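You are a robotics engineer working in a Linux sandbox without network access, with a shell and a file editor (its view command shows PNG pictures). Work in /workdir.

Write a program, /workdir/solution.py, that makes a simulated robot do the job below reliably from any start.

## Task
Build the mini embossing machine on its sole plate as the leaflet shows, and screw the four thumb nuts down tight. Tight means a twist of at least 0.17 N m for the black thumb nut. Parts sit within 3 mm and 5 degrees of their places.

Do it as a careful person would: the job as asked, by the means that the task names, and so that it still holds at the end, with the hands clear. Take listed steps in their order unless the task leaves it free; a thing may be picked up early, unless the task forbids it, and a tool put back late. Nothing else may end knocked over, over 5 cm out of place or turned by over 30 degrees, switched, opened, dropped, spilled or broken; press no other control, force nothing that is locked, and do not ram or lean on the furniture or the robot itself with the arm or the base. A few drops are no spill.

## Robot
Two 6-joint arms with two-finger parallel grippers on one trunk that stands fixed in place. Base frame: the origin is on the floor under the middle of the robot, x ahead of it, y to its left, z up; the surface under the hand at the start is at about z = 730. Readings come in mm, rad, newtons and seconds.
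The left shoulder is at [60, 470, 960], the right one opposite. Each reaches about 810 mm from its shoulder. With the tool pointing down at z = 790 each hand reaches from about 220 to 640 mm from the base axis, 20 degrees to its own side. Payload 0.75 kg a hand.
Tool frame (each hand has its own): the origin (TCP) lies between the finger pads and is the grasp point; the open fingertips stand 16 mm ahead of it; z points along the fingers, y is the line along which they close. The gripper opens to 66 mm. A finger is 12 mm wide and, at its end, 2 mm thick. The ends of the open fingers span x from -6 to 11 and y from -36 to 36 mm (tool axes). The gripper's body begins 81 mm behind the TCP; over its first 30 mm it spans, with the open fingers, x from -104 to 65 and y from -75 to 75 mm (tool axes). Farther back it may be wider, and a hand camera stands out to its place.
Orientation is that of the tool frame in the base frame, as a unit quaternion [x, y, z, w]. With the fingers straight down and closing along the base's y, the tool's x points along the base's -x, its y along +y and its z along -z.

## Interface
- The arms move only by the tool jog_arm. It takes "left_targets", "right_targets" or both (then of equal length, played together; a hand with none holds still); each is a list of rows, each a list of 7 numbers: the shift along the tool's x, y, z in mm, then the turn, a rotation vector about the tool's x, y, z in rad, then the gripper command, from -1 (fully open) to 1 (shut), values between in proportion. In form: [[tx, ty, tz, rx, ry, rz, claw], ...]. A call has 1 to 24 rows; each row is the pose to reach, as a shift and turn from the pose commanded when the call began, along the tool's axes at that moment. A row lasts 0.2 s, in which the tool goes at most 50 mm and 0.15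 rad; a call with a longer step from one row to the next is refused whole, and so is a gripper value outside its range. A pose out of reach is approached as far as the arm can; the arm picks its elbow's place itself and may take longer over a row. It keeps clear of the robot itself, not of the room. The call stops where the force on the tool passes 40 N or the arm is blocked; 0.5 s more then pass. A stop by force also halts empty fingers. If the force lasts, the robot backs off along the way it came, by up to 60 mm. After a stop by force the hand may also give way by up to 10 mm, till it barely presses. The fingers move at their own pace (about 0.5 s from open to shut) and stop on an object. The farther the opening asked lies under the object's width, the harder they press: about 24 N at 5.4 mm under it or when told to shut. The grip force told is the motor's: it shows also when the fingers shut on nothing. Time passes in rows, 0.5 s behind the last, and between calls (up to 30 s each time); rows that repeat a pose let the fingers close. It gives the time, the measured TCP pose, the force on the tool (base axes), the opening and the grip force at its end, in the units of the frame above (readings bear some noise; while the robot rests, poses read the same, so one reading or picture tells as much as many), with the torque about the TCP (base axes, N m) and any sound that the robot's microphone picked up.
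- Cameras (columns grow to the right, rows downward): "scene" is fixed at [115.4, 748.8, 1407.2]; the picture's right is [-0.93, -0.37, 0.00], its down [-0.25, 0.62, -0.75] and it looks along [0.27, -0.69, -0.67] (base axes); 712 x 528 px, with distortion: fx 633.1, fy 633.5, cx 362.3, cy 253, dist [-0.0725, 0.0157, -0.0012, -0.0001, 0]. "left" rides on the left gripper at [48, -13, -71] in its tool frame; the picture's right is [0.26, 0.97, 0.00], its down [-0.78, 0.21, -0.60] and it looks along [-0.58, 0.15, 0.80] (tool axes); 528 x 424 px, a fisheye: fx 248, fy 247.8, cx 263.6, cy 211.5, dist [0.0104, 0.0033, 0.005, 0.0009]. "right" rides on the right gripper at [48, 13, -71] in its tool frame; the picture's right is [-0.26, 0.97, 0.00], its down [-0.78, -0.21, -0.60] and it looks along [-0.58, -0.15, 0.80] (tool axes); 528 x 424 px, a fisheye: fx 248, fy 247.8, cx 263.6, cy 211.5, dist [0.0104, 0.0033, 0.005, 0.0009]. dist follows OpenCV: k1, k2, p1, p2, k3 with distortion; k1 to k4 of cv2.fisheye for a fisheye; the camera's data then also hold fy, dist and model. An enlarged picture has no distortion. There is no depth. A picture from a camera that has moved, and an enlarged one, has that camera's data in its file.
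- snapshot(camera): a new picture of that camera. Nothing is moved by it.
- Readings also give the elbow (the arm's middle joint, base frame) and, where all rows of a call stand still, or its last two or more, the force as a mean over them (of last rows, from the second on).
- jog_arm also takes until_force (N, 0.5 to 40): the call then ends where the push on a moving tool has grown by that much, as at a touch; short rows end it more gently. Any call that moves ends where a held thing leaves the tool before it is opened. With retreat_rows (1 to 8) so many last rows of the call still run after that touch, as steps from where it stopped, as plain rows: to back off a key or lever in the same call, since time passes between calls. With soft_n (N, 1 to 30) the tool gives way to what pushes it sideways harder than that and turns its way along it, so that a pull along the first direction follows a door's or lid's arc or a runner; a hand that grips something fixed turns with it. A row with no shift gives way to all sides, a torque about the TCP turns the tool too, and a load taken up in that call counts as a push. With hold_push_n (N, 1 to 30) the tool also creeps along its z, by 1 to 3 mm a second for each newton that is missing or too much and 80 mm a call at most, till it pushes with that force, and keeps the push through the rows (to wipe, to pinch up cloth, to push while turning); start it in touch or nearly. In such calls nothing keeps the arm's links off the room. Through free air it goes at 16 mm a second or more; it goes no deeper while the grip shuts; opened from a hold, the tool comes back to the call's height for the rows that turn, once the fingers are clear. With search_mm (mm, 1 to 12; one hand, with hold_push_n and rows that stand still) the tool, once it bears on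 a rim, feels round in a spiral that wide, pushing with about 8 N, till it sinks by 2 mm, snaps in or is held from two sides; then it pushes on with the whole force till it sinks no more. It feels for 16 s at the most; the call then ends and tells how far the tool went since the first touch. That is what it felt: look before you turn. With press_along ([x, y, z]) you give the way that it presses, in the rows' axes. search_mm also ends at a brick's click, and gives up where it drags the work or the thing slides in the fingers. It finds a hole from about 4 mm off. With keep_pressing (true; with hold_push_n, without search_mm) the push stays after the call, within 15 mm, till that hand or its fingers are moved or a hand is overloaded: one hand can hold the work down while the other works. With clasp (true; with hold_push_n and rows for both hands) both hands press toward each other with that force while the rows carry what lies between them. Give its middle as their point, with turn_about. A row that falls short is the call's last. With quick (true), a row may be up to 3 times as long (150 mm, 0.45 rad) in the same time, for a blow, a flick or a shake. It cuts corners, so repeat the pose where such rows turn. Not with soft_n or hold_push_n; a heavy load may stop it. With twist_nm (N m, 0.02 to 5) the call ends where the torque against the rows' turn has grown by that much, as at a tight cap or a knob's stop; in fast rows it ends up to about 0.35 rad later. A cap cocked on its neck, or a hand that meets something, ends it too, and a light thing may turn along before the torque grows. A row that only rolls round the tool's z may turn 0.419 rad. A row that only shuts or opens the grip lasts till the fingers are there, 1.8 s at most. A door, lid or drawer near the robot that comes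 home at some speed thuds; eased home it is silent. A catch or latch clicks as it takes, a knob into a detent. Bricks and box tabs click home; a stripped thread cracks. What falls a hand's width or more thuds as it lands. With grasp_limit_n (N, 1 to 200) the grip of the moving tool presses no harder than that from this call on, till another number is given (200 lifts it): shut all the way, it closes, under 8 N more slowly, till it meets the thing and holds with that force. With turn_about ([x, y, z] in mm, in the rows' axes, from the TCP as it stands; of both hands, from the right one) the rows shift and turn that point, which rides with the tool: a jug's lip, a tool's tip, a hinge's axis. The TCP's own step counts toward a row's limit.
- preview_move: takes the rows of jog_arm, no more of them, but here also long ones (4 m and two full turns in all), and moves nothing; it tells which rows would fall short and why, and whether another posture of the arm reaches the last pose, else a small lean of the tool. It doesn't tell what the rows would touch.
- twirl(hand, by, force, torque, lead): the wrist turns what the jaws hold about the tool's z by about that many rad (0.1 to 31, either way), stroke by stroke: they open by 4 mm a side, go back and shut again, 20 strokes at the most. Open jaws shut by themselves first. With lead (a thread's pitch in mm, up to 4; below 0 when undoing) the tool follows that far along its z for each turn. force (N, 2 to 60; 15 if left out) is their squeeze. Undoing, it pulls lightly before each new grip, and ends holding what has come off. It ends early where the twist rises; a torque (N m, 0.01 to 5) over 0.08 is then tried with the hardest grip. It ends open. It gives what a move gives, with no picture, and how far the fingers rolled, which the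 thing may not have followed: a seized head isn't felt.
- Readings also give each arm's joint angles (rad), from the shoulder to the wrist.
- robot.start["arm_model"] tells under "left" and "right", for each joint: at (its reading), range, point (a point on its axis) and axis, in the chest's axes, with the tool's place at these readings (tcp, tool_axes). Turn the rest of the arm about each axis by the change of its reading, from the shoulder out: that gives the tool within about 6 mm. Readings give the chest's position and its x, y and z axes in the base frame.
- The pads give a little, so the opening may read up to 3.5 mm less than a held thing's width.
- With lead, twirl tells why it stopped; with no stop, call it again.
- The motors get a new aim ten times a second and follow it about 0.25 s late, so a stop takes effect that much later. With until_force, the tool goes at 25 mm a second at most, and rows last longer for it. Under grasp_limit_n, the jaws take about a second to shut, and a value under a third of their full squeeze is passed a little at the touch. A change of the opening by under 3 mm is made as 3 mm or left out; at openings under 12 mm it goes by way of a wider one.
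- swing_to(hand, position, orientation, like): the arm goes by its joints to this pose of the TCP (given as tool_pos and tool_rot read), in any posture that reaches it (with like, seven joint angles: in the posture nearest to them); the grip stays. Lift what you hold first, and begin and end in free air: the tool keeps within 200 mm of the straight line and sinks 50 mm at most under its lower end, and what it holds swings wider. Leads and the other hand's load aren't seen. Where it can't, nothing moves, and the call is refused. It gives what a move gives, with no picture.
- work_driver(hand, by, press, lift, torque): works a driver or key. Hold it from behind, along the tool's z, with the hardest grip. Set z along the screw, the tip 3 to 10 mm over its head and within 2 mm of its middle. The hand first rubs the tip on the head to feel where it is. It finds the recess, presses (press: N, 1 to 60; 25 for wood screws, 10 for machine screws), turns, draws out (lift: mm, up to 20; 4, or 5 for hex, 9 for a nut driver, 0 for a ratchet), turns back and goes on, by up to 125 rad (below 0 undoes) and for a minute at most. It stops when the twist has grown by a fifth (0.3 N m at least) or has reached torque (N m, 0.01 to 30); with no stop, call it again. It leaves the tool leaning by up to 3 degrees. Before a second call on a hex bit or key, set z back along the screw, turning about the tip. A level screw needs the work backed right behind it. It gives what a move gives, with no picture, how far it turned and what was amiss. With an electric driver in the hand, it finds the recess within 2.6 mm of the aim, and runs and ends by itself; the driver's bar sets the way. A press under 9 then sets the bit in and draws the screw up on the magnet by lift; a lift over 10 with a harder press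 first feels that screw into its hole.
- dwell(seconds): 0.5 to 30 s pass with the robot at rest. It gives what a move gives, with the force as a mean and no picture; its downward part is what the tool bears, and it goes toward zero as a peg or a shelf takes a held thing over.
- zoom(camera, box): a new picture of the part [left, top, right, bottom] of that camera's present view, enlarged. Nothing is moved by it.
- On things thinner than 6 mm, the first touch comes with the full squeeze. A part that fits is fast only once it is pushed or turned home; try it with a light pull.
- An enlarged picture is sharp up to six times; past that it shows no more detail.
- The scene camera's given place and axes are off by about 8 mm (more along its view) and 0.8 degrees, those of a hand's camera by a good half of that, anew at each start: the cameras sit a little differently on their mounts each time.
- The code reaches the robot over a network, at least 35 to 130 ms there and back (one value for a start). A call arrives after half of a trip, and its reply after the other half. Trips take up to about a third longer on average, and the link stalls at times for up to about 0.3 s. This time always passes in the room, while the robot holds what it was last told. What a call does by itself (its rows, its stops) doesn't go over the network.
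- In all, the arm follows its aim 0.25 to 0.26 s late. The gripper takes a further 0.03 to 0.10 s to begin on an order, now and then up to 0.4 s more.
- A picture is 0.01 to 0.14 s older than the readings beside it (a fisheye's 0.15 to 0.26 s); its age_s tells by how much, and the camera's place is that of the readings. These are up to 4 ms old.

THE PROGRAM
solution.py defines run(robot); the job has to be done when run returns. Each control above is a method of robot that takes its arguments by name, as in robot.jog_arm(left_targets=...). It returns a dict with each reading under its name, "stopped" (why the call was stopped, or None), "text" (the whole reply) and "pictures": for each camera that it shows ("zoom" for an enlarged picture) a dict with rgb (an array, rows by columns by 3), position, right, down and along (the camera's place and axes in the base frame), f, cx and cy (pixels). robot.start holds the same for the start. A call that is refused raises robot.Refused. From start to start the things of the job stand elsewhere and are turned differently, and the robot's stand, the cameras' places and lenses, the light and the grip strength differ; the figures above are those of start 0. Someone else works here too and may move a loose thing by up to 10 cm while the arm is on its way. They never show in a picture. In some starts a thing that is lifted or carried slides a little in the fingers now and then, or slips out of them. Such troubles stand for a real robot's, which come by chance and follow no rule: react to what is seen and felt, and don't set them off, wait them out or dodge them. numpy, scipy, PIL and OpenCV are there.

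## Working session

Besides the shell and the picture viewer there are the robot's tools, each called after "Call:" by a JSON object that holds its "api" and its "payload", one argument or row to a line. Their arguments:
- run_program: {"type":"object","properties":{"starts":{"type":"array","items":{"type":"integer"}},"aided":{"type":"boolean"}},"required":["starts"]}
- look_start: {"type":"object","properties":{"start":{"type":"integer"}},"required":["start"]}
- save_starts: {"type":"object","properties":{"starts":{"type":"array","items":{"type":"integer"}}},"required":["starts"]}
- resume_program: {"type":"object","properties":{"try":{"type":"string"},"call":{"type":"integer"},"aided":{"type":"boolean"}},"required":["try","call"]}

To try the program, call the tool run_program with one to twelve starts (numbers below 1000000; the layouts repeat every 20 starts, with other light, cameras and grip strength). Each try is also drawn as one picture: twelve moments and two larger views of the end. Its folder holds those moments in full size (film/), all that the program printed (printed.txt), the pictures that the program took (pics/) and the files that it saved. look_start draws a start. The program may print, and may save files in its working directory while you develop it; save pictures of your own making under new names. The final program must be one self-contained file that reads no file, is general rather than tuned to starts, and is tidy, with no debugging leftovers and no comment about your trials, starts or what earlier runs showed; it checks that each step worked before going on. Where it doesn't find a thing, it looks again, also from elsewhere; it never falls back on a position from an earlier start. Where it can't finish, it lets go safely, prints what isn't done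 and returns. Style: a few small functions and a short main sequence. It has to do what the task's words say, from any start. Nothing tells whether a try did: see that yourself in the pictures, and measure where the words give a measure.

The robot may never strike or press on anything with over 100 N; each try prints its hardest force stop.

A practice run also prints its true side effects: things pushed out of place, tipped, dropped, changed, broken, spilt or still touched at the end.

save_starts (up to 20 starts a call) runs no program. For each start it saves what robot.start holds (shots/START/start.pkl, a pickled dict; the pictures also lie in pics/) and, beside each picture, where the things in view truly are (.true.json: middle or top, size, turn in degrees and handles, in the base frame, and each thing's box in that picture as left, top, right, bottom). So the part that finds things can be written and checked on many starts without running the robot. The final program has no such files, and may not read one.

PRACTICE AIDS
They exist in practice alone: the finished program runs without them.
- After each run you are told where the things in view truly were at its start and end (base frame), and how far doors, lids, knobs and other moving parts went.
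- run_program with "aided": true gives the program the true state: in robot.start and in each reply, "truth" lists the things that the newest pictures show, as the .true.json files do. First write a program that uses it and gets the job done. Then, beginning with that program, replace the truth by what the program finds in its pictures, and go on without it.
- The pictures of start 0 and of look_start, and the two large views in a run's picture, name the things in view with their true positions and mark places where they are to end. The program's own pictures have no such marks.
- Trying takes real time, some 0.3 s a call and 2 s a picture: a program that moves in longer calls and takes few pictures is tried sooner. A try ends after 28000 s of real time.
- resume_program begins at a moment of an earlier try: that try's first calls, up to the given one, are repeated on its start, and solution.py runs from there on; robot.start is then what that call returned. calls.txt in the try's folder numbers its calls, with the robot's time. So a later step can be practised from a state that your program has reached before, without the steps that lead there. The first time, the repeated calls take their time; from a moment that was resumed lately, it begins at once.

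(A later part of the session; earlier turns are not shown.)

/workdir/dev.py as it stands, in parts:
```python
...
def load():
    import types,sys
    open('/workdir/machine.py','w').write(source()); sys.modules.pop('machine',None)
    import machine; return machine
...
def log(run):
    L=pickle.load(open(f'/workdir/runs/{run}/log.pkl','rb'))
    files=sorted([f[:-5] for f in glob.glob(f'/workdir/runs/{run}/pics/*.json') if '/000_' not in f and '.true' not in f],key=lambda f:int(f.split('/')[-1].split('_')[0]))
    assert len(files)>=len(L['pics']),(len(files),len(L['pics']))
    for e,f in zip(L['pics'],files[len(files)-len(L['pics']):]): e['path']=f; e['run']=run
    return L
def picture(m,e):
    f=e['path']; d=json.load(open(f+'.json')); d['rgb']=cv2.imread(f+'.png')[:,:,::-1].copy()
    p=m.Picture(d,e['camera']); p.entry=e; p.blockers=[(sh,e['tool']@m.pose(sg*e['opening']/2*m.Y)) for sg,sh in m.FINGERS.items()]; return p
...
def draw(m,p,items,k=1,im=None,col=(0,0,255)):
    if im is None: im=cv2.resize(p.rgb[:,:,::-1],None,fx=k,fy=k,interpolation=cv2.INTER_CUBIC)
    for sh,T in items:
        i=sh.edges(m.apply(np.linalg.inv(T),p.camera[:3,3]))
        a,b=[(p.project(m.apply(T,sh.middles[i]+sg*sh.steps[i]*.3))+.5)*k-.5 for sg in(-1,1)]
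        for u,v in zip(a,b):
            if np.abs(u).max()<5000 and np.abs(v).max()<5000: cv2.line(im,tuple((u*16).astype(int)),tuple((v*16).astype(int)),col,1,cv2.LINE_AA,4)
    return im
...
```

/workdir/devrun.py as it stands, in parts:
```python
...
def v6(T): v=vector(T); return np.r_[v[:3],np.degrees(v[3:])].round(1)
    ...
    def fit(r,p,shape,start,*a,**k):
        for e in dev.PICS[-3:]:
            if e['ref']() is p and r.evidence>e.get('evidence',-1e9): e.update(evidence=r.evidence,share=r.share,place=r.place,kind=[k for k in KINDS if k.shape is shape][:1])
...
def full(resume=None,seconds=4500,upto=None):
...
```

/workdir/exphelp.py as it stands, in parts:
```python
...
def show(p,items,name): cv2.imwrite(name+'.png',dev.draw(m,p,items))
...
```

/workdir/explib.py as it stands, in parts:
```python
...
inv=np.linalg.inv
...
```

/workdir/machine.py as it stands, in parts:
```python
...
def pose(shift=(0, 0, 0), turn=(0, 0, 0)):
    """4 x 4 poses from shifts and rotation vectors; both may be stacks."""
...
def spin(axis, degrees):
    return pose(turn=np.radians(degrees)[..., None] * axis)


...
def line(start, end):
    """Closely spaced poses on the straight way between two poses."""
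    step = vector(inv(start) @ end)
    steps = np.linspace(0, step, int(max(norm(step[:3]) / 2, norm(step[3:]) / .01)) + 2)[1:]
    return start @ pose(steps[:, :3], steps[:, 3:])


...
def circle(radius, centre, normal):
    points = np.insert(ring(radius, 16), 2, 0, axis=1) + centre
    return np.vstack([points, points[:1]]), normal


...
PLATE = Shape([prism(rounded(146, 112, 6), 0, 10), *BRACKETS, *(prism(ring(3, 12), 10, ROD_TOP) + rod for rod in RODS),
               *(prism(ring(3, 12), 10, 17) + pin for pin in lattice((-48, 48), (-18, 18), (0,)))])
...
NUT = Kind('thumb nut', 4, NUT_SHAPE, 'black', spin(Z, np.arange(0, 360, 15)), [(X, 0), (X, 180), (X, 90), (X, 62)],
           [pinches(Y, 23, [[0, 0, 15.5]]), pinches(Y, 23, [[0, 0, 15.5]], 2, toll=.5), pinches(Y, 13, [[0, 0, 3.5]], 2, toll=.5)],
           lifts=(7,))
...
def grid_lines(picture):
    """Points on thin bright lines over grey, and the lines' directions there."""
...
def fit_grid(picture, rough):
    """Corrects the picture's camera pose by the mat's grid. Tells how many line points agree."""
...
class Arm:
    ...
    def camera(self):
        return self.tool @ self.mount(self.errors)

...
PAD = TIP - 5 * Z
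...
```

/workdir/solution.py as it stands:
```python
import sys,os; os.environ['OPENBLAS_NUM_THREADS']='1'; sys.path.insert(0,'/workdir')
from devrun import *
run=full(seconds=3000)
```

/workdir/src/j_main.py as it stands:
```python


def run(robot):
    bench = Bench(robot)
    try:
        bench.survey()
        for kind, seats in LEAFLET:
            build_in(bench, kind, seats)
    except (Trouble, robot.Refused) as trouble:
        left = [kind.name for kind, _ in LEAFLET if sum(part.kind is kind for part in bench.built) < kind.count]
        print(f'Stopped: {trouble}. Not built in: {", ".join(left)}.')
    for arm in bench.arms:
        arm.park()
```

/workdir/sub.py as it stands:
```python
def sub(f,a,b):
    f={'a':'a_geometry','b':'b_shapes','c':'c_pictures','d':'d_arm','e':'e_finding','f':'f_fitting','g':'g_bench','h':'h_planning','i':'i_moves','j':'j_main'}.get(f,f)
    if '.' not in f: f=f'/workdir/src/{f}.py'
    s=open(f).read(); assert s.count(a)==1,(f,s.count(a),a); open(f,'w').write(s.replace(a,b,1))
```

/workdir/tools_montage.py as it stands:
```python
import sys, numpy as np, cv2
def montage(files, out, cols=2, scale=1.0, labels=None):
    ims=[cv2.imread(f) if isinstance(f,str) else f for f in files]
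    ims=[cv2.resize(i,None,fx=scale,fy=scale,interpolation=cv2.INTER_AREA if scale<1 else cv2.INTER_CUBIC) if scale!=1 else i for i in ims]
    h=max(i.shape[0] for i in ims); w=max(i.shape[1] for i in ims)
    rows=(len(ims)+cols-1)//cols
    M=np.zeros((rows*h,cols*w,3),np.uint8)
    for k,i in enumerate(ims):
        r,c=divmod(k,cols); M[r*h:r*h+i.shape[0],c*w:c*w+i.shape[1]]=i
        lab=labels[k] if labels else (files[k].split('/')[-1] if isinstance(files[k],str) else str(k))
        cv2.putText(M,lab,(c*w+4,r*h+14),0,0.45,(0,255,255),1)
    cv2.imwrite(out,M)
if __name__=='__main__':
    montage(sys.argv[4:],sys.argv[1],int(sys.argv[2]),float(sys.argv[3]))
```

```bash
cd /workdir; export OPENBLAS_NUM_THREADS=1
cat > show.py <<'E'
"""show.py run:call[,call..] ... -> tmp/m.png with best fit drawn"""
import dev,sys; m=dev.load()
import cv2,numpy as np
from tools_montage import montage
ims=[];lab=[]
for a in sys.argv[1:]:
    run,calls=a.split(':'); L=dev.log(run)['pics']
    for c in calls.split(','):
        es=[e for e in L if e['tag']==c and 'place' in e] if not c[0].isdigit() else [e for e in L if int(c.split('-')[0])<=int(e['file'].split('_')[0])<=int(c.split('-')[-1])]
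        for e in es:
            p=dev.picture(m,e); ims.append(dev.draw(m,p,[(k.shape,e['place']) for k in e.get('kind',[])])); lab.append(f"{run[4:]} {e['file']} {e['tag']} {e.get('share',0):.2f}")
n=len(ims); cols=min(n,4 if n<9 else 5 if n<16 else 7)
montage(ims,'tmp/m.png',cols,min(1,1500/cols/528),lab)
E
python3 show.py 021_start0:517,202,206,229,268 021_start10:415,536,540,794,813; grep -n . runs/021_start10/log.txt | awk -F'[][]' '{split($2,a," "); if (a[1]>=124 && a[1]<=142 || a[1]>=528 && a[1]<=541) print}' | cut -d: -f2- | cut -c1-140
```

```text
[124 t=124]  held [ 0.6 -0.4  0.3  0.5 -0.3  0.1] share 0.82
[124 t=124] PUT (array([ 0., 46., 16.]), 'lean', 22, 'seat')
[125 t=129]    jog l 23 tip [-29.5 132.2 163.4] lean 12 w 12.7 F [-11.7  12.1  -1.2] M [0.21 0.28 0.15] 
[126 t=131]    jog l 8 tip [-11.6  49.2 150.4] lean 23 w 12.7 F [-13.   15.5  -1.6] M [0.26 0.26 0.14] 
[127 t=132]    jog l 2 tip [-11.8  45.2 135.3] lean 22 w 12.7 F [ 3.4 -4.8  5.3] M [0.36 0.17 0.06] 
[129 t=132]  held [-0.   0.3  0.1  1.1  0.  -0.1] share 0.87
[130 t=133]    jog l 2 tip [-12.7  46.1 123. ] lean 22 w 12.7 F [ 12.9 -15.5   0. ] M [0.35 0.16 0.07] 
[131 t=134]    jog l 2 tip [-13.5  47.1 119.8] lean 22 w 12.7 F [ 16.1 -20.9  -1. ] M [0.33 0.17 0.11] 
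[132 t=135]    jog l 2 tip [-13.4  47.3 122.9] lean 22 w 12.7 F [ 4.  -4.9 -5.7] M [-0.25 -0.24 -0.13] 
[133 t=136]    jog l 2 tip [-13.6  47.5 125.1] lean 22 w 12.7 F [ 5.3 -4.7 -4.9] M [-0.2  -0.11 -0.06] 
[134 t=137]    jog l 2 tip [-12.5  48.4 125.8] lean 22 w 12.7 F [ 0.6  1.7 -0.8] M [0.11 0.2  0.1 ] 
[135 t=138]    jog l 3 tip [-11.5  46.  124.7] lean 23 w 12.7 F [ 2.3 -3.7  3.5] M [0.28 0.18 0.09] 
[136 t=143]    jog l 23 tip [ -9.   44.4 124. ] lean 23 w 12.7 F [ 0.5 -3.   2.2] M [0.12 0.01 0.01] 
[137 t=145]    jog l 6 tip [ -9.7  45.7 123.9] lean 23 w 12.7 F [ 11.9 -12.4  -0.4] M [-0.14 -0.13 -0.09] 
[138 t=147]    jog l 8 tip [ -8.5  44.5 123.3] lean 24 w 12.7 F [-4.2  6.6 13.4] M [-0.12 -0.12  0.02] 
[139 t=152]    jog l 23 tip [ -8.2  44.  122.3] lean 24 w 13.0 F [-14.4  17.3  19.7] M [ 0.08 -0.29  0.  ] 
[140 t=155]    jog l 10 tip [ -6.8  43.  121.9] lean 24 w 12.7 F [ 6.  -6.4 16. ] M [0.29 0.06 0.07] 
[140 t=155]  lower False [ 5.6 -3.3 92.3]
[141 t=156]    jog l 4 tip [-17.4  51.  123. ] lean 21 w 12.7 F [-6.1  7.  -2.6] M [-0.24 -0.3  -0.11] 
[142 t=156]  held [ 0.4 -0.1  2.  -0.4 -0.4 -0.1] share 0.87
[142 t=156] PUT (array([ 0., 46., 22.]), 'lean', 22, 'seat')
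[528 t=655]    jog r 2 tip [-101.6 -167.6   22.4] lean 31 w 29.9 F [ 2.1  2.7 -5.8] M [ 0.25 -0.08  0.03] 
[529 t=656]    jog r 2 tip [-101.5 -167.4   23.4] lean 31 w 29.9 F [-1.6 -2.  -6.3] M [ 0.28 -0.11  0.06] 
[530 t=657]    jog r 1 tip [-101.1 -166.    24.6] lean 30 w 10.9 F [-1.1 -1.6 -1. ] M [ 0.38 -0.13  0.09] 
[531 t=659]    jog r 6 tip [-100.1 -166.4   70.2] lean 31 w 10.9 F [ 0.  -1.3 -8.6] M [ 0.39 -0.13  0.04] 
[532 t=659]  held [-0.3  1.1  0.9  0.4  0.1  0.4] share 0.89
[532 t=659] PUT (array([ 0.,  0., 96.]), 'lean', 30, 'seat')
[533 t=664]    jog r 23 tip [-36.2 -38.7 185.9] lean 20 w 10.9 F [-18.8 -15.   -4. ] M [-0.3   0.2   0.17] 
[534 t=666]    jog r 6 tip [ -1.6  -8.7 159.8] lean 31 w 10.9 F [-21.4 -15.4  -2.6] M [-0.35  0.18  0.26] 
[535 t=667]    jog r 2 tip [  1.1  -5.7 143.6] lean 31 w 10.9 F [4.8 3.6 4.6] M [-0.17  0.35  0.16] 
[537 t=667]  held [-0.1 -1.6 -6.7  2.9  0.4 -0.6] share 0.93
[537 t=667] PUT (array([ 0.,  0., 96.]), 'lean', 33, 'seat')
[538 t=668]    jog r 3 tip [  1.  -11.1 152.8] lean 33 w 10.9 F [26.8 19.1  0.1] M [-0.31  0.23  0.19] 
[539 t=669]    jog r 2 tip [  1.7 -10.8 143.2] lean 34 w 10.9 F [25.4 17.1  0. ] M [-0.29  0.25  0.23] 
[541 t=669]  held [ 0.1 -0.1 -0.1  0.  -0.1 -0. ] share 0.92
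```

View /workdir/tmp/m.png

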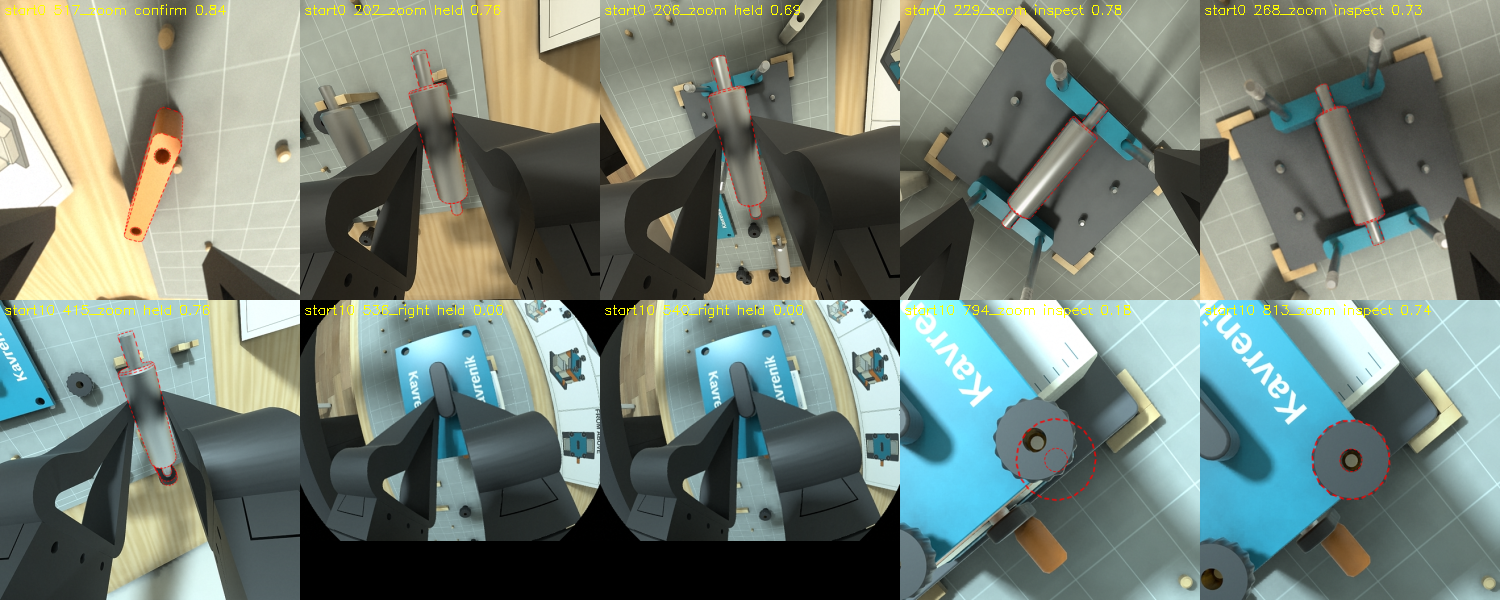

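```bash
cd /workdir; export OPENBLAS_NUM_THREADS=1; cat > t38.py <<'E'
import dev; m=dev.load()
from devrun import *
from tools_montage import montage
L=dev.log('021_start10')['pics']; ims=[]
for e in L:
    n=int(e['file'][:3])
    if 'zoom' not in e['file'] and n in (789,793,797,808,812,713,714,715,716):
        p=dev.picture(m,e); c=p.camera.copy(); a=fit_grid(p,False); c1=p.camera; p.camera=c; b=fit_grid(p,True)
        print(e['file'],c[:3,3].round(1),a,v6(inv(c)@c1),b,v6(inv(c)@p.camera))
        p.camera=c; im=dev.draw(m,p,[(PLATE,np.eye(4))]); px,_=grid_lines(p)
        for u in px.astype(int): im[u[1],u[0]]=(0,255,0)
        ims.append(im)
montage(ims,'tmp/m.png',3,1)
e=[e for e in dev.log('021_start0')['pics'] if e['file']=='517_zoom'][0]; print(v6(e['place']))
E
python3 t38.py; awk -F'[][]' '{split($2,a," "); if (a[1]>=778 && a[1]<=813) print}' runs/021_start10/log.txt | cut -c1-160
```

```text
714_right [ -51.  -101.9  214.5] 1191 [ 0.3 -0.2 -0.2 -0.1 -0.  -0. ] 1195 [ 0.4 -0.3 -0.3 -0.1 -0.  -0.1]
789_right [ -57.4 -118.3  220.5] 1206 [ 0. -0. -0. -0. -0. -0.] 1205 [ 0.1 -0.1 -0.1 -0.  -0.  -0. ]
793_right [ 27.3 -44.6 315.3] 3317 [ 0.2 -0.1  0.  -0.  -0.  -0. ] 3334 [ 0.3 -0.2  0.  -0.  -0.  -0. ]
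797_right [ -51.7 -100.2  207.6] 1155 [ 0.2 -0.2 -0.2 -0.1 -0.  -0. ] 1154 [ 0.2 -0.3 -0.3 -0.1 -0.  -0. ]
808_right [ -50.  -103.8  200.8] 1105 [ 0.1 -0.  -0.  -0.  -0.  -0. ] 1114 [ 0.1 -0.1 -0.1 -0.  -0.  -0. ]
812_right [ 28.  -47.2 319.9] 3308 [ 0.2 -0.2  0.  -0.  -0.  -0. ] 3340 [ 0.3 -0.2  0.1 -0.  -0.  -0. ]
[115.1 196.    0.5  -0.4  -0.3  63.8]
[778 t=1343]    jog r 2 tip [ 28.6 -47.4 123.2] lean 37 w 38.5 F [-27.  -14.4  -0.5] M [ 0.23 -0.19 -0.21] 
[779 t=1344]    jog r 2 tip [ 29.3 -46.7 125.3] lean 38 w 38.5 F [-19.1  -9.7  -3. ] M [ 0.05 -0.35 -0.24] 
[780 t=1353]    jog r 23 tip [ 27.  -45.5 124.8] lean 38 w 22.4 F [ 9.9 15.2  5.4] M [-0.34  0.14 -0.4 ] stopped in row 23 (right hand): the torque grew by the 
[781 t=1359]    jog r 22 tip [ 27.7 -46.9 118.4] lean 38 w 38.2 F [-22.9 -12.6   0. ] M [ 0.08 -0.15 -0.17] 
[782 t=1360]    jog r 2 tip [ 28.  -49.2 111.3] lean 37 w 38.2 F [24.1 13.3 -1. ] M [-0.09  0.38  0.21] 
[783 t=1361]    jog r 2 tip [ 28.1 -49.5 111.1] lean 37 w 38.2 F [27.6 15.9 -2.5] M [0.01 0.21 0.19] 
[784 t=1367]    jog r 23 tip [ 19.9 -52.  112.9] lean 36 w 0.0 F [-9.2 -7.   1.6] M [ 0.27 -0.25 -0.03] stopped in row 13 (right hand): the held thing left the 
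[785 t=1369]    jog r 2 tip [ 30.5 -56.3 117.8] lean 37 w 37.4 F [-15.2 -18.1   7.6] M [-0.47  0.57  0.4 ] 
[786 t=1369]    jog r 1 tip [ 30.8 -56.  118.2] lean 37 w 37.7 F [-14.9 -17.8   8. ] M [-0.36  0.51  0.45] 
[787 t=1372]    jog r 10 tip [ 14.6 -68.1 180.4] lean 37 w 38.0 F [-1.4  0.7 -7.9] M [ 0.22 -0.29 -0.02] 
[788 t=1373]    jog r 1 tip [ 15.3 -67.9 182.5] lean 37 w 66.0 F [ 1.2  1.4 -7.6] M [ 0.21 -0.24 -0.06] 
[788 t=1373]  screwed (True,)
[791 t=1378]    jog r 22 tip [ 19.1 -50.3 219.5] lean 25 w 66.0 F [-19.9 -18.7  -6.3] M [ 0.26 -0.21 -0.04] 
[792 t=1379]    jog r 2 tip [ 18.6 -49.7 219.5] lean 25 w 66.0 F [-13.3 -11.3  -3.2] M [ 0.11 -0.31 -0.01] 
[794 t=1379]  inspect [ 1.   0.2  4.5 -1.  -0.4  0.2] share 0.26
[794 t=1379] STROKE right 110 lean 37
[795 t=1385]    jog r 22 tip [ 21.4 -50.6 169.7] lean 37 w 66.0 F [13.8 10.5 -1.8] M [-0.04  0.07 -0.01] 
[796 t=1386]    jog r 2 tip [ 21.  -50.3 169. ] lean 37 w 66.0 F [17.6 14.6 -1.2] M [-0.17  0.34  0.  ] 
[798 t=1388]    jog r 9 tip [ 25.1 -46.7 128.5] lean 37 w 38.0 F [-13.3 -11.8   1.3] M [-0.23  0.32  0.05] 
[799 t=1391]    jog r 12 tip [ 28.1 -44.3 127.7] lean 38 w 38.0 F [-25.9 -13.   -0.2] M [ 0.2  -0.2  -0.24] 
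[800 t=1392]    jog r 2 tip [ 28.6 -46.7 126.1] lean 38 w 38.0 F [5.6 4.1 2.8] M [-0.02  0.23  0.2 ] 
[801 t=1396]    jog r 23 tip [ 34.7 -60.7 115.5] lean 36 w 0.0 F [-12.3  -6.7  -1.2] M [ 0.21 -0.3  -0.17] stopped in row 8 (right hand): the held thing left th
[802 t=1398]    jog r 7 tip [ 28.9 -46.8 124.5] lean 38 w 38.0 F [-25.8 -13.4   0.1] M [ 0.01 -0.23 -0.23] 
[803 t=1402]    jog r 23 tip [ 27.2 -46.9 123.9] lean 37 w 22.4 F [-17.3  -9.5  -3.4] M [ 0.06 -0.29 -0.31] stopped in row 8 (right hand): the torque grew by th
[804 t=1405]    jog r 6 tip [ 28.  -47.8 116.7] lean 37 w 38.2 F [18.1 12.8 -3.5] M [-0.18  0.36  0.08] 
[805 t=1405]    jog r 1 tip [ 28.  -47.9 116.8] lean 37 w 38.2 F [17.4 13.5 -3.2] M [-0.22  0.37  0.09] 
[806 t=1407]    jog r 6 tip [ 22.  -52.6 160.6] lean 37 w 38.2 F [ 0.  -1.  -7.7] M [ 0.29 -0.26 -0.06] 
[807 t=1408]    jog r 1 tip [ 22.2 -52.6 162.2] lean 37 w 66.0 F [-0.3  1.8 -6. ] M [ 0.13 -0.27 -0.01] 
[807 t=1408]  screwed (True,)
[810 t=1413]    jog r 22 tip [ 19.3 -50.2 223.2] lean 25 w 66.0 F [-4.  -2.2 -0.3] M [-0.09 -0.06  0.03] 
[811 t=1414]    jog r 2 tip [ 18.7 -51.7 224.7] lean 25 w 66.0 F [-19.9 -15.6  -7. ] M [ 0.2  -0.32  0.  ] 
[813 t=1414]  inspect [-0.6 -0.1  2.4 -0.1 -0.3  7.9] share 0.74
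[813 t=1414] STROKE right 110 lean 37
```

View /workdir/tmp/m.png

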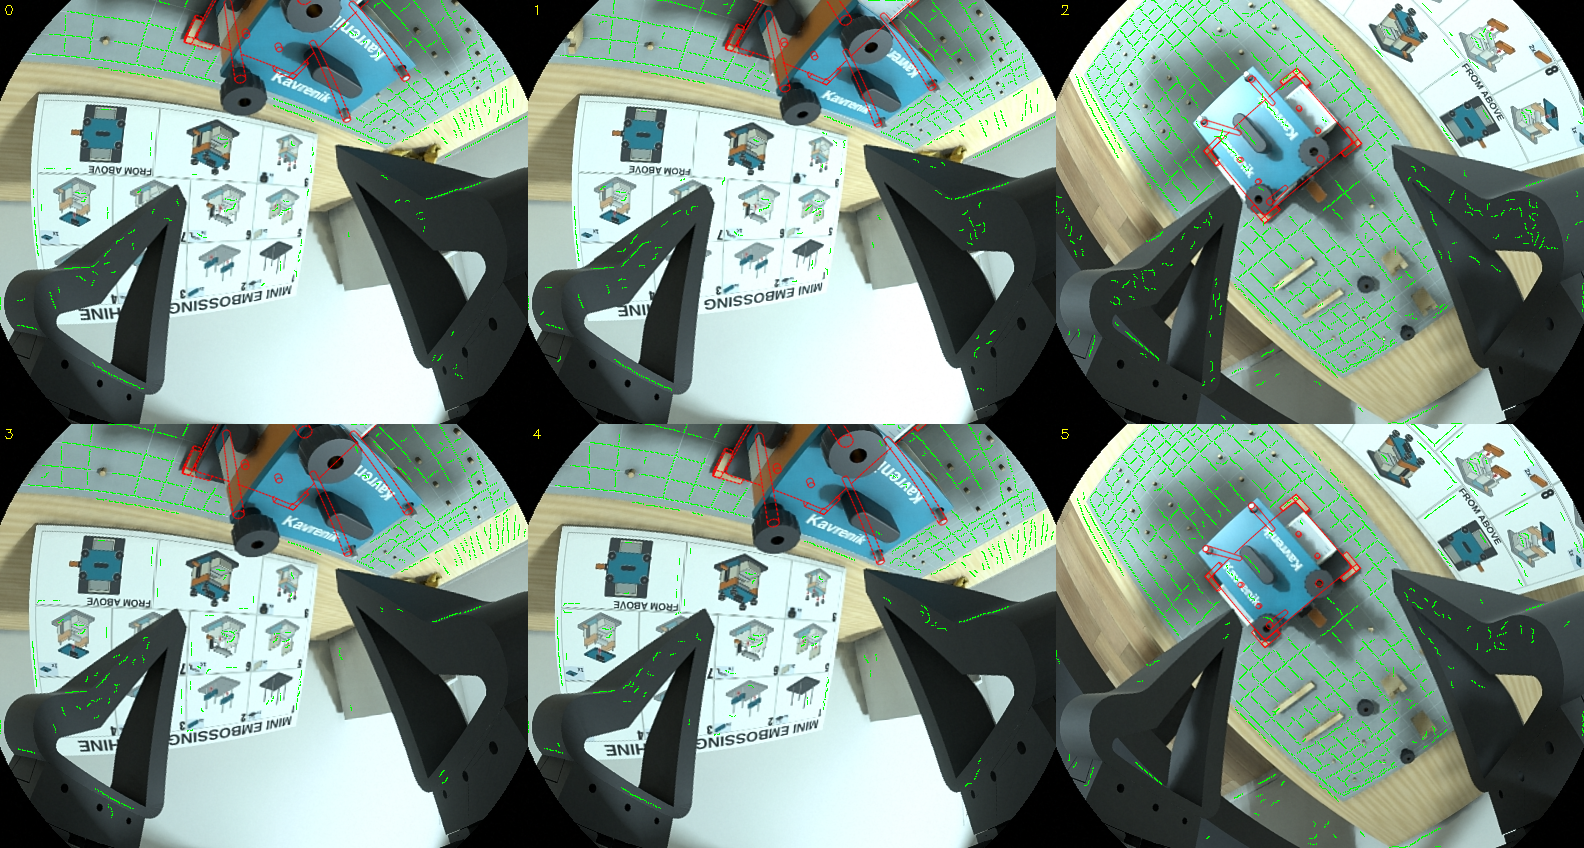

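```bash
cd /workdir; ls runs/013_start0 runs/014_start0; cat runs/013_start0/solution.py 2>/dev/null | head -60; sed -n 1,70p runs/013_start0/printed.txt | cut -c1-170
```

```text
runs/013_start0:
calls.txt
film
film.png
log.pkl
pics
printed.txt
solution.py

runs/014_start0:
calls.txt
film
film.png
log.pkl
pics
printed.txt
solution.py
import sys,os; os.environ['OPENBLAS_NUM_THREADS']='1'; sys.path.insert(0,'/workdir')
import dev,machine as m,numpy as np,time,cv2
from machine import *
def run(robot):
    robot=dev.hook(m,robot,600); t0=time.time(); D=[]
    try:
        A=[Arm(robot,s) for s in ('left','right')]; C=[a.read.copy() for a in A]
        def go(q,n=1,tag='',hold=0):
            kw={}
            for k,a in enumerate(A):
                qq=q*([1,1,1,1,1,1] if k else [-1,1,1,-1,1,-1]); c=inverse(C[k])
                T=forward(np.linspace(c,qq,n+1)[1:]); rows=[[*map(float,v),-1.] for v in vector(inv(C[k])@T)]; kw[a.side+'_targets']=rows+rows[-1:]*hold; C[k]=T[-1]
            r=robot.jog_arm(**kw)
            for k,a in enumerate(A):
                a.update(r); D.append(dict(tag=tag,k=k,t=r['time_s'],c=inverse(C[k]),q=a.joints,raw=r[a.side+'_joint angles'],F=a.force,M=a.moment,read=a.read,cmd=C[k],stopped=r['stopped']))
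        q0=np.array([.2,.6,1.0,.2,1.4,.5])
        go(q0,20,'go')
        for i in range(6): go(q0,1,'wait')
        q=q0.copy()
        for sg,n in ((1,20),(-1,30),(1,20)):
            for i in range(n): q=q+sg*.003*np.array([1,1,1,2,2,2]); go(q,1,'small')
        for i in range(4): go(q,5,'wait')
        for sg,n in ((-1,8),(1,8)):
            for i in range(n): q=q+sg*.012*np.array([1,1,1,2,2,2]); go(q,1,'mid')
        rng=np.random.default_rng(1)
        for i in range(30):
            q=q0+rng.uniform(-.06,.06,6); go(q,3,'rand',hold=1); go(q,1,'wait')
        q0=np.array([.5,1.1,1.7,-.4,1.,-.5]); go(q0,15,'go')
        for i in range(20):
            q=q0+rng.uniform(-.06,.06,6); go(q,3,'rand',hold=1); go(q,1,'wait')
    finally:
        dev.save(D=D); print('real',round(time.time()-t0),'cpu',round(time.process_time()))
real 148 cpu 1
```

```bash
cd /workdir; python3 -c "import matplotlib; print(matplotlib.__version__)"; cat > plot.py <<'E'
import numpy as np,cv2
def plot(series,w=750,h=260,title='',xs=None,dots=False):
    im=np.full((h,w,3),255,np.uint8); al=np.concatenate(series); lo,hi=al.min(),al.max(); hi+=1e-9
    xs=xs or [np.arange(len(s)) for s in series]; ax=np.concatenate(xs); x0,x1=ax.min(),ax.max()+1e-9
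    P=lambda x,y:(int(40+(x-x0)/(x1-x0)*(w-50)),int(h-15-(y-lo)/(hi-lo)*(h-35)))
    st=10**np.floor(np.log10((hi-lo)/2)); st*=1 if (hi-lo)/st<9 else 2 if (hi-lo)/st<16 else 5
    for y in np.arange(np.ceil(lo/st)*st,hi,st): cv2.line(im,P(x0,y),P(x1,y),(225,)*3 if abs(y)>1e-9 else (150,)*3); cv2.putText(im,f'{y:g}',(2,P(x0,y)[1]+4),0,.35,(0,0,0))
    for s,x,c in zip(series,xs,[(200,0,0),(0,0,220),(0,150,0),(0,140,220),(150,0,150),(0,0,0)]*9):
        p=[P(a,b) for a,b in zip(x,s)]
        if not dots: cv2.polylines(im,[np.array(p)],False,c,1,cv2.LINE_AA)
        for a in p: cv2.circle(im,a,2 if len(p)<500 else 1,c,-1)
    cv2.putText(im,f'{title}  x {x0:.3g}..{x1:.3g}',(45,12),0,.45,(0,0,0)); return im
def grid(ims,cols=2,out='/workdir/tmp/m.png'):
    ims=ims+[ims[0]*0+255]*(-len(ims)%cols); cv2.imwrite(out,np.vstack([np.hstack(ims[i:i+cols]) for i in range(0,len(ims),cols)]))
E
python3 - <<'E'
import pickle,numpy as np,dev
from plot import *
D=[d for d in pickle.load(open('runs/013_start0/log.pkl','rb'))['D'] if d['k']==1][:97]
c=np.array([d['c'] for d in D]); q=np.array([d['q'] for d in D])
grid([plot([(c[:,j]-c[0,j])*1e3,(q[:,j]-c[0,j])*1e3,(c-q)[:,j]*1e3],title=f'joint {j} cmd(blue) read(red) diff(green)') for j in range(6)])
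E
```

```text
Traceback (most recent call last):
  File "<string>", line 1, in <module>
    import matplotlib; print(matplotlib.__version__)
    ^^^^^^^^^^^^^^^^^
ModuleNotFoundError: No module named 'matplotlib'
```

View /workdir/tmp/m.png

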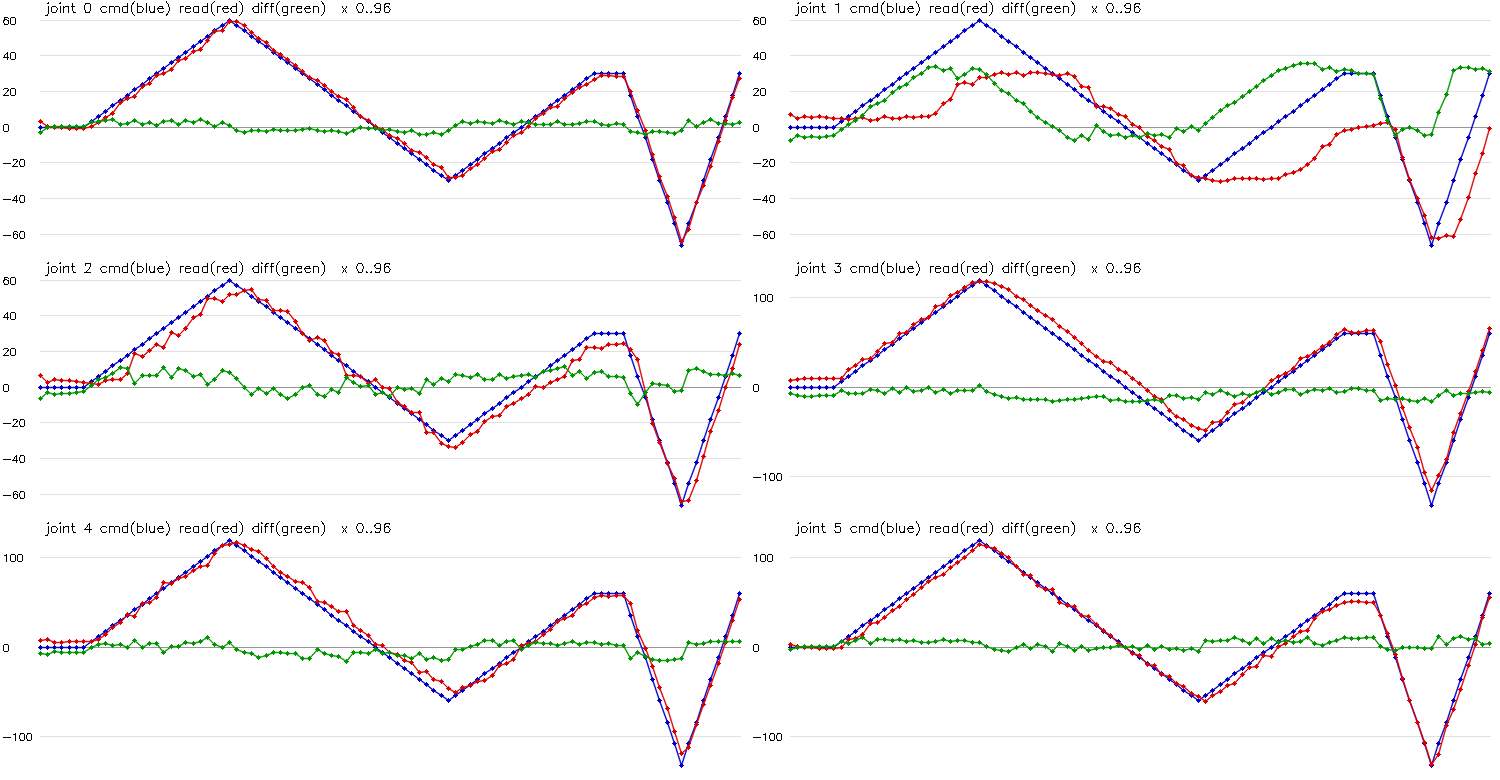

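```bash
cd /workdir; export OPENBLAS_NUM_THREADS=1; python3 - <<'E'
import pickle,numpy as np,dev
from machine import *
from plot import *
for run in ('013_start0','013_start22'):
  for k in (0,1):
    D=[d for d in pickle.load(open(f'runs/{run}/log.pkl','rb'))['D'] if d['k']==k]
    c=np.array([d['c'] for d in D]); q=np.array([d['q'] for d in D]); raw=np.delete(np.array([d['raw'] for d in D]),2,1)
    sg=1 if k else -1
    r=np.c_[sg*raw[:,0],np.pi/2-.1974-raw[:,1],raw[:,2]+.1974,sg*raw[:,3],raw[:,4],sg*raw[:,5]]
    print(run,k,'raw-vs-pose sd',((r-q)*1e3).std(0),'mean',((r-q)*1e3).mean(0))
    tags=np.array([d['tag'] for d in D]); off=(c-r)*1e3; dq=np.diff(r,axis=0,prepend=r[:1])*1e3
    go=np.nonzero(tags=='go')[0]
    for name,sel in (('small',tags=='small'),('randA',(tags=='rand')&(np.arange(len(D))<go[-1])),('randB',(tags=='rand')&(np.arange(len(D))>go[-1]))):
        th=1.5 if name=='small' else 8
        print('  ',name,' | '.join('%5.1f±%.1f %5.1f±%.1f'%(off[sel&(dq[:,j]<-th),j].mean(),off[sel&(dq[:,j]<-th),j].std(),off[sel&(dq[:,j]>th),j].mean(),off[sel&(dq[:,j]>th),j].std()) for j in range(6)))
    w=np.nonzero((tags=='wait')&(np.roll(tags,1)=='rand'))[0]; print('   creep',np.abs(dq[w]).mean(0),(dq[w]*np.sign(dq[w-1])).mean(0))
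E
```

```text
013_start0 0 raw-vs-pose sd [0.7  0.94 1.36 1.2  1.4  1.09] mean [  0.03  -1.57 394.07  -0.05  -0.09   1.03]
   small  -2.9±1.2   2.2±1.3 |  -2.5±2.8  34.1±6.7 | -398.8±2.6 -387.5±2.1 |   7.5±2.4  13.6±2.0 |  -4.4±2.8   2.0±3.0 |  -7.3±2.4  -2.0±2.8
   randA  -3.9±0.8   2.4±1.1 |  -4.6±2.6  38.1±2.0 | -399.0±2.6 -388.0±3.4 |   9.6±1.7  13.2±1.7 |  -5.4±3.2   4.1±3.3 |  -8.3±1.6  -2.0±1.9
   randB  -4.6±2.3   1.7±2.0 | -10.1±2.1  23.9±1.6 | -402.0±3.1 -387.4±2.0 |   6.2±2.5  12.0±3.0 |  -3.1±2.3   5.5±1.4 |  -6.4±2.9  -2.9±3.6
   creep [0.32 0.34 0.68 0.34 0.56 0.1 ] [0.3  0.34 0.6  0.34 0.52 0.1 ]
013_start0 1 raw-vs-pose sd [0.75 0.98 1.33 1.14 1.34 1.13] mean [  0.23  -1.73 393.78   0.38  -0.05  -0.67]
   small  -2.2±1.2   1.9±1.1 |  -1.5±2.4  32.9±3.4 | -394.0±2.9 -387.6±1.5 | -13.7±2.0  -5.9±2.7 |  -8.7±3.1   2.7±2.9 |   0.2±2.9   7.6±2.0
   randA  -2.7±1.0   3.1±1.5 |  -4.8±1.7  34.8±2.0 | -397.5±3.3 -387.1±3.7 | -12.6±2.0  -7.0±1.2 |  -6.4±2.9   1.4±2.0 |   0.4±2.4   8.4±2.8
   randB  -1.9±1.6   4.4±1.8 | -11.7±1.4  22.2±1.2 | -401.0±1.7 -386.5±1.7 |  -8.8±2.6  -5.6±1.9 |  -4.8±2.1   4.7±2.4 |   1.8±3.4   7.9±2.7
   creep [0.26 0.5  0.6  0.26 0.42 0.06] [ 0.22  0.46  0.6   0.26  0.42 -0.02]
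013_start22 0 raw-vs-pose sd [0.67 0.87 1.34 1.13 1.35 1.17] mean [  0.09  -2.59 391.78  -0.19   1.15   0.62]
   small  -1.6±1.1   1.9±1.3 |  -2.0±1.7  31.0±3.9 | -391.5±2.6 -385.4±2.6 |   3.4±2.1   9.2±2.4 |  -8.4±3.6  -0.7±3.7 |  -4.6±2.5  -0.1±3.4
   randA   0.5±2.8   5.3±3.8 |  -8.9±3.3  35.1±4.6 | -407.3±15.5 -398.3±9.5 |   6.8±3.9  11.6±2.7 |  -8.6±4.0   0.3±2.5 |  -8.0±2.5  -3.3±3.1
   randB   4.4±1.0   7.6±1.3 | -18.3±2.6  17.4±1.8 | -413.5±3.0 -398.1±3.9 |  15.5±1.3  20.3±2.3 | -12.6±4.3  -5.3±1.8 | -17.6±2.7 -13.7±2.6
   creep [0.04 0.46 0.68 0.22 0.28 0.08] [0.04 0.46 0.52 0.22 0.28 0.08]
013_start22 1 raw-vs-pose sd [0.73 0.89 1.35 1.15 1.36 1.05] mean [ -0.04  -2.46 391.92   0.29   1.06  -0.78]
   small  -1.3±1.1   2.2±1.5 |   0.0±2.2  34.4±1.8 | -393.9±3.2 -386.6±2.8 | -14.8±1.9  -8.9±1.9 |  -5.7±4.3  -1.6±3.4 |   1.8±2.6   7.6±2.2
   randA -17.5±13.3  -4.6±19.0 |  -5.4±6.9  34.4±5.8 | -403.8±11.8 -394.9±9.7 | -20.5±20.0 -16.2±5.6 | -26.8±17.3 -23.9±20.8 |  19.4±16.5  29.2±15.7
   randB  -7.2±3.2  -5.2±1.8 | -37.3±3.1  -4.6±2.5 | -412.9±3.0 -403.0±3.9 | -58.4±7.3 -55.5±4.8 | -30.1±2.9 -23.1±2.3 |  86.6±5.4  90.0±4.1
   creep [0.42 0.64 0.72 0.52 0.5  0.3 ] [0.42 0.6  0.64 0.08 0.48 0.14]
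```

```bash
cd /workdir; export OPENBLAS_NUM_THREADS=1; cat > t39.py <<'E'
import dev; m=dev.load()
from devrun import *
import re
for run in sys.argv[1:]:
    P={int(e['file'].split('_')[0]):e for e in dev.log(run)['pics']}
    for l in open(f'runs/{run}/log.txt'):
        r=re.match(r'\[(\d+) .*?\]  held \[(.*?)\]',l)
        if not r or int(r[1]) not in P: continue
        e=P[int(r[1])]; d=np.array(r[2].split(),float); k=e['kind'][0]
        if k is NUT: continue
        g=e['place']@inv(pose(d[:3],np.radians(d[3:]))); p=dev.picture(m,e); K=np.kron(np.eye(2),e['tool'][:3,:3])
        t=fit(p,k.shape,g,K*[.4,.2,.4,.005,.006,.005],(10,7,5,3,3))
        o=[]
        for s in (pose(3*Z),pose(3*X),spin(Y,4)):
            g2=e['tool']@pose(PAD)@s@pose(-PAD)@inv(e['tool'])@g; o.append(round(e['evidence']-fit(p,k.shape,g2,K*[.4,.2,.4,.005,.006,.005],(10,7,5,3,3)).evidence))
        print(r[1],k.name[:6],'loose',d,round(e['evidence']),'tight',v6(inv(g)@t.place),round(e['evidence']-t.evidence),o)
E
python3 t39.py 021_start0 021_start10 | cut -c1-150 | awk 'NR%1==0' | head -56
```

```text
138 teal b loose [-0.1  0.1  0.3 -0.9  0.3 -0.9] 131 tight [ 0.1  0.3  0.1 -0.2  0.1 -0.6] 6 [62, 96, 73]
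142 teal b loose [-0.1  0.4  0.3  1.2 -0.1  0.3] 135 tight [-0.1 -0.   0.2 -0.1 -0.1  0.3] 16 [69, 92, 77]
172 teal b loose [0.6 0.9 0.5 0.9 0.2 0.5] 126 tight [0.6 0.6 0.4 0.1 0.  0.3] 3 [61, 84, 72]
176 teal b loose [-0.1 -0.3  0.3 -0.5 -0.2 -0.2] 119 tight [-0.1 -0.1  0.2  0.1 -0.1 -0.1] 10 [51, 89, 54]
202 plain  loose [ 0.7  1.6  1.8  0.3  0.6 -0.4] 102 tight [ 0.3  0.2  0.2 -0.   0.  -0.4] 24 [71, 24, 62]
206 plain  loose [-0.1 -0.2 -1.3 -3.   0.6  0.3] 80 tight [ 0.   0.   0.1 -0.   0.   0.1] 9 [36, 35, 35]
243 plain  loose [-0.1  0.9 -4.5 -7.9  0.5 -0.7] 96 tight [-0.2 -0.1  0.1 -0.1  0.  -0.5] 56 [99, 65, 38]
248 plain  loose [-0.2  1.1 -0.8 -1.2  0.2  0.3] 96 tight [-0.1  0.1 -0.2  0.   0.   0.1] 18 [46, 47, 32]
279 feed b loose [-2.6  0.5  0.1  0.1  0.5  0.2] 355 tight [-0.6  0.4 -0.  -0.   0.2  0.1] 269 [293, 33, 260]
285 feed b loose [-0.4 -0.3  0.1 -0.4  0.6 -0. ] 348 tight [-0.2 -0.2  0.1 -0.1  0.2 -0. ] 20 [17, 202, 92]
314 feed b loose [ 0.8  0.1 -0.5  0.5 -0.6 -0. ] 297 tight [ 0.5  0.1 -0.4  0.4 -0.  -0. ] 21 [22, 141, 143]
318 feed b loose [-0.2 -0.   0.1  0.1  0.4 -0. ] 366 tight [-0.1 -0.   0.1  0.1  0.1  0. ] 21 [20, 187, 212]
343 feed b loose [0.5 0.3 0.5 0.5 0.2 0.3] 358 tight [0.5 0.2 0.4 0.2 0.2 0.3] 23 [275, 137, 92]
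348 feed b loose [ 0.1  0.1  0.   0.  -0.2 -0.1] 374 tight [ 0.   0.1 -0.   0.  -0.1 -0.1] 20 [22, 138, 117]
369 feed b loose [ 0.7  0.6  0.2  0.2 -0.4  0.2] 366 tight [ 0.5  0.5  0.1  0.  -0.   0.2] 22 [31, 142, 107]
373 feed b loose [ 0.   0.1 -0.1  0.2 -0.1  0. ] 342 tight [-0.   0.1 -0.1  0.1 -0.   0. ] 21 [24, 118, 102]
399 cream  loose [ 0.4 -0.7  0.2 -0.5 -0.6  0.6] 128 tight [ 0.  -0.5  0.  -0.1 -0.1  0.3] 7 [70, 87, 36]
403 cream  loose [-0.7  0.4 -0.3  0.6  0.8 -0.3] 116 tight [-0.2  0.1  0.   0.1  0.1  0.1] 8 [59, 67, 34]
430 cream  loose [-0.3 -0.5 -0.2 -0.1  0.3  0.3] 111 tight [-0.2 -0.4 -0.2 -0.1  0.1  0.3] 6 [62, 59, 4]
434 cream  loose [-0.1  0.   0.  -0.3  0.3 -0. ] 137 tight [-0.1  0.   0.  -0.1  0.1 -0. ] 10 [59, 92, 38]
459 roller loose [0.7 0.8 1.8 3.  0.6 0.7] 165 tight [ 0.1  0.4 -0.  -0.   0.1  0.6] 81 [131, 103, 75]
463 roller loose [ 0.  -0.1  0.1 -0.4  0.1 -0. ] 143 tight [ 0.  -0.1  0.2 -0.  -0.  -0. ] 11 [70, 53, 52]
492 orange loose [ 0.4  0.8 -0.8  1.   0.1  0. ] 119 tight [ 0.3  0.5 -0.5  0.3  0.2 -0. ] 9 [30, 67, 31]
496 orange loose [ 0.8  0.  -1.1 -0.1 -2.8 -0.4] 111 tight [ 0.1  0.1 -0.   0.2 -0.2 -0.1] 14 [28, 58, 48]
537 orange loose [-0.1  0.7  1.   1.   2.8  0.5] 131 tight [0.3 0.5 0.4 0.3 0.  0.1] 17 [68, 69, 33]
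541 orange loose [-0.2 -0.1  0.4  0.   1.3  0.1] 115 tight [ 0.  -0.   0.   0.   0.1 -0. ] 7 [53, 48, 17]
564 hood loose [ 0.5 -0.4 -0.1 -0.1  0.1  0.3] 258 tight [ 0.4 -0.4 -0.1 -0.1 -0.1  0.2] 17 [156, 183, 251]
569 hood loose [ 0.1  0.1 -0.  -0.1 -0.1 -0. ] 255 tight [ 0.1  0.1 -0.  -0.1 -0.1 -0. ] 14 [120, 185, 109]
124 teal b loose [ 0.6 -0.4  0.3  0.5 -0.3  0.1] 151 tight [ 0.5 -0.4  0.2  0.2 -0.   0. ] 13 [81, 79, 42]
129 teal b loose [-0.   0.3  0.1  1.1  0.  -0.1] 170 tight [-0.   0.1  0.1  0.3 -0.  -0. ] 19 [70, 109, 60]
142 teal b loose [ 0.4 -0.1  2.  -0.4 -0.4 -0.1] 177 tight [ 0.3 -0.1  0.9 -0.  -0.  -0.1] 35 [99, 86, 46]
146 teal b loose [-0.   0.  -0.2  0.   0.   0. ] 167 tight [-0.   0.  -0.1 -0.   0.  -0. ] 8 [54, 94, 59]
179 teal b loose [ 0.2  0.   0.2 -0.2  0.2  0.9] 245 tight [ 0.2  0.1  0.2 -0.1 -0.1  0.5] 22 [150, 154, 166]
183 teal b loose [-0.2  0.  -0.3 -0.   0.1  0. ] 249 tight [-0.2 -0.  -0.2  0.   0.  -0. ] 17 [64, 128, 116]
206 teal b loose [ 0.2 -0.2  0.6  0.3 -0.2  0.2] 185 tight [ 0.2 -0.2  0.4  0.1 -0.1  0.2] 13 [91, 93, 41]
210 teal b loose [-0.  -0.   0.  -0.4  0.   0.1] 177 tight [-0.   0.1  0.  -0.1 -0.   0.1] 11 [83, 102, 47]
241 plain  loose [-0.4  0.9 -2.3 -1.1 -0.4  0.1] 116 tight [-0.   0.4 -0.7  0.  -0.  -0.1] 30 [94, 62, 56]
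246 plain  loose [ 0.  -0.1  0.6  0.1  0.1  0.1] 102 tight [-0.  -0.1  0.4  0.   0.   0.1] 7 [37, 39, 57]
273 feed b loose [ 0.2  0.3 -0.3 -0.5 -0.4  0.2] 387 tight [ 0.1  0.4 -0.3 -0.2 -0.2  0.2] 26 [21, 246, 151]
277 feed b loose [ 0.1 -0.   0.  -0.  -0.  -0. ] 370 tight [ 0.1 -0.   0.  -0.   0.   0. ] 20 [18, 209, 124]
307 feed b loose [-0.1 -0.5  0.1 -0.3 -0.3  0.9] 317 tight [-0.2 -0.4  0.1 -0.2 -0.1  0.8] 20 [24, 147, 110]
311 feed b loose [-0.4  2.2 -1.7  4.9  0.5 -0.6] 378 tight [-0.1 -0.7 -0.2 -0.3  0.  -0.3] 219 [152, 370, 239]
316 feed b loose [-0.2  3.1 -4.   8.8  0.4 -0.3] 369 tight [-0.1  1.2 -1.   0.2  0.1 -0.1] 308 [296, 339, 342]
320 feed b loose [-0.  0.  0. -0.  0. -0.] 339 tight [-0. -0.  0. -0. -0. -0.] 4 [11, 165, 198]
349 cream  loose [ 1.3 -0.7 -0.9 -1.4  0.   0.1] 186 tight [ 1.3 -0.7 -0.8 -0.9 -0.2  0. ] 14 [163, 124, 59]
354 cream  loose [ 0.3  0.2 -1.2  0.9 -0.4 -0.1] 130 tight [ 0.4  0.  -0.5  0.4 -0.   0.1] 18 [61, 77, 46]
381 cream  loose [-0.4  0.4  1.6  0.2  0.1 -1. ] 90 tight [-0.2 -0.   0.4  0.1  0.1 -0.3] 60 [70, 81, 72]
385 cream  loose [ 0.4 -0.   0.   0.  -0.1  0.2] 91 tight [ 0.3  0.  -0.  -0.  -0.1  0.1] 0 [50, 76, 45]
415 roller loose [ 0.8  1.1 -1.4  8.6  0.6  3.1] 138 tight [-0.3  0.2  0.2 -0.  -0.1  0.3] 106 [127, 107, 79]
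435 roller loose [-0.   1.1  0.9  3.6  1.7  1.5] 145 tight [-0.   0.4  0.1 -0.   0.1  0.5] 75 [77, 46, 31]
439 roller loose [-0.1  0.2  0.6  0.6  0.3  0.2] 114 tight [0.  0.  0.1 0.  0.  0.1] 1 [74, 15, 73]
467 orange loose [-0.1  0.4 -0.1 -0.1 -0.4  0.3] 171 tight [-0.1  0.4  0.  -0.1  0.   0.2] 15 [59, 90, 36]
471 orange loose [ 0.8 -0.  -1.6 -0.  -1.5 -0. ] 140 tight [-0.1 -0.1 -0.3  0.2 -0.1  0.1] 42 [27, 97, 81]
498 orange loose [-0.6  0.2 -0.2 -0.8  0.8  0.2] 133 tight [-0.3  0.3  0.3 -0.3  0.   0.1] 12 [78, 62, 38]
502 orange loose [-0.  -0.  -0.1 -0.2  0.2 -0. ] 133 tight [ 0.1  0.   0.  -0.1  0.   0. ] 5 [53, 58, 35]
532 hood loose [-0.3  1.1  0.9  0.4  0.1  0.4] 215 tight [-0.2  0.9  0.5  0.1  0.1  0.2] 26 [162, 157, 165]
```

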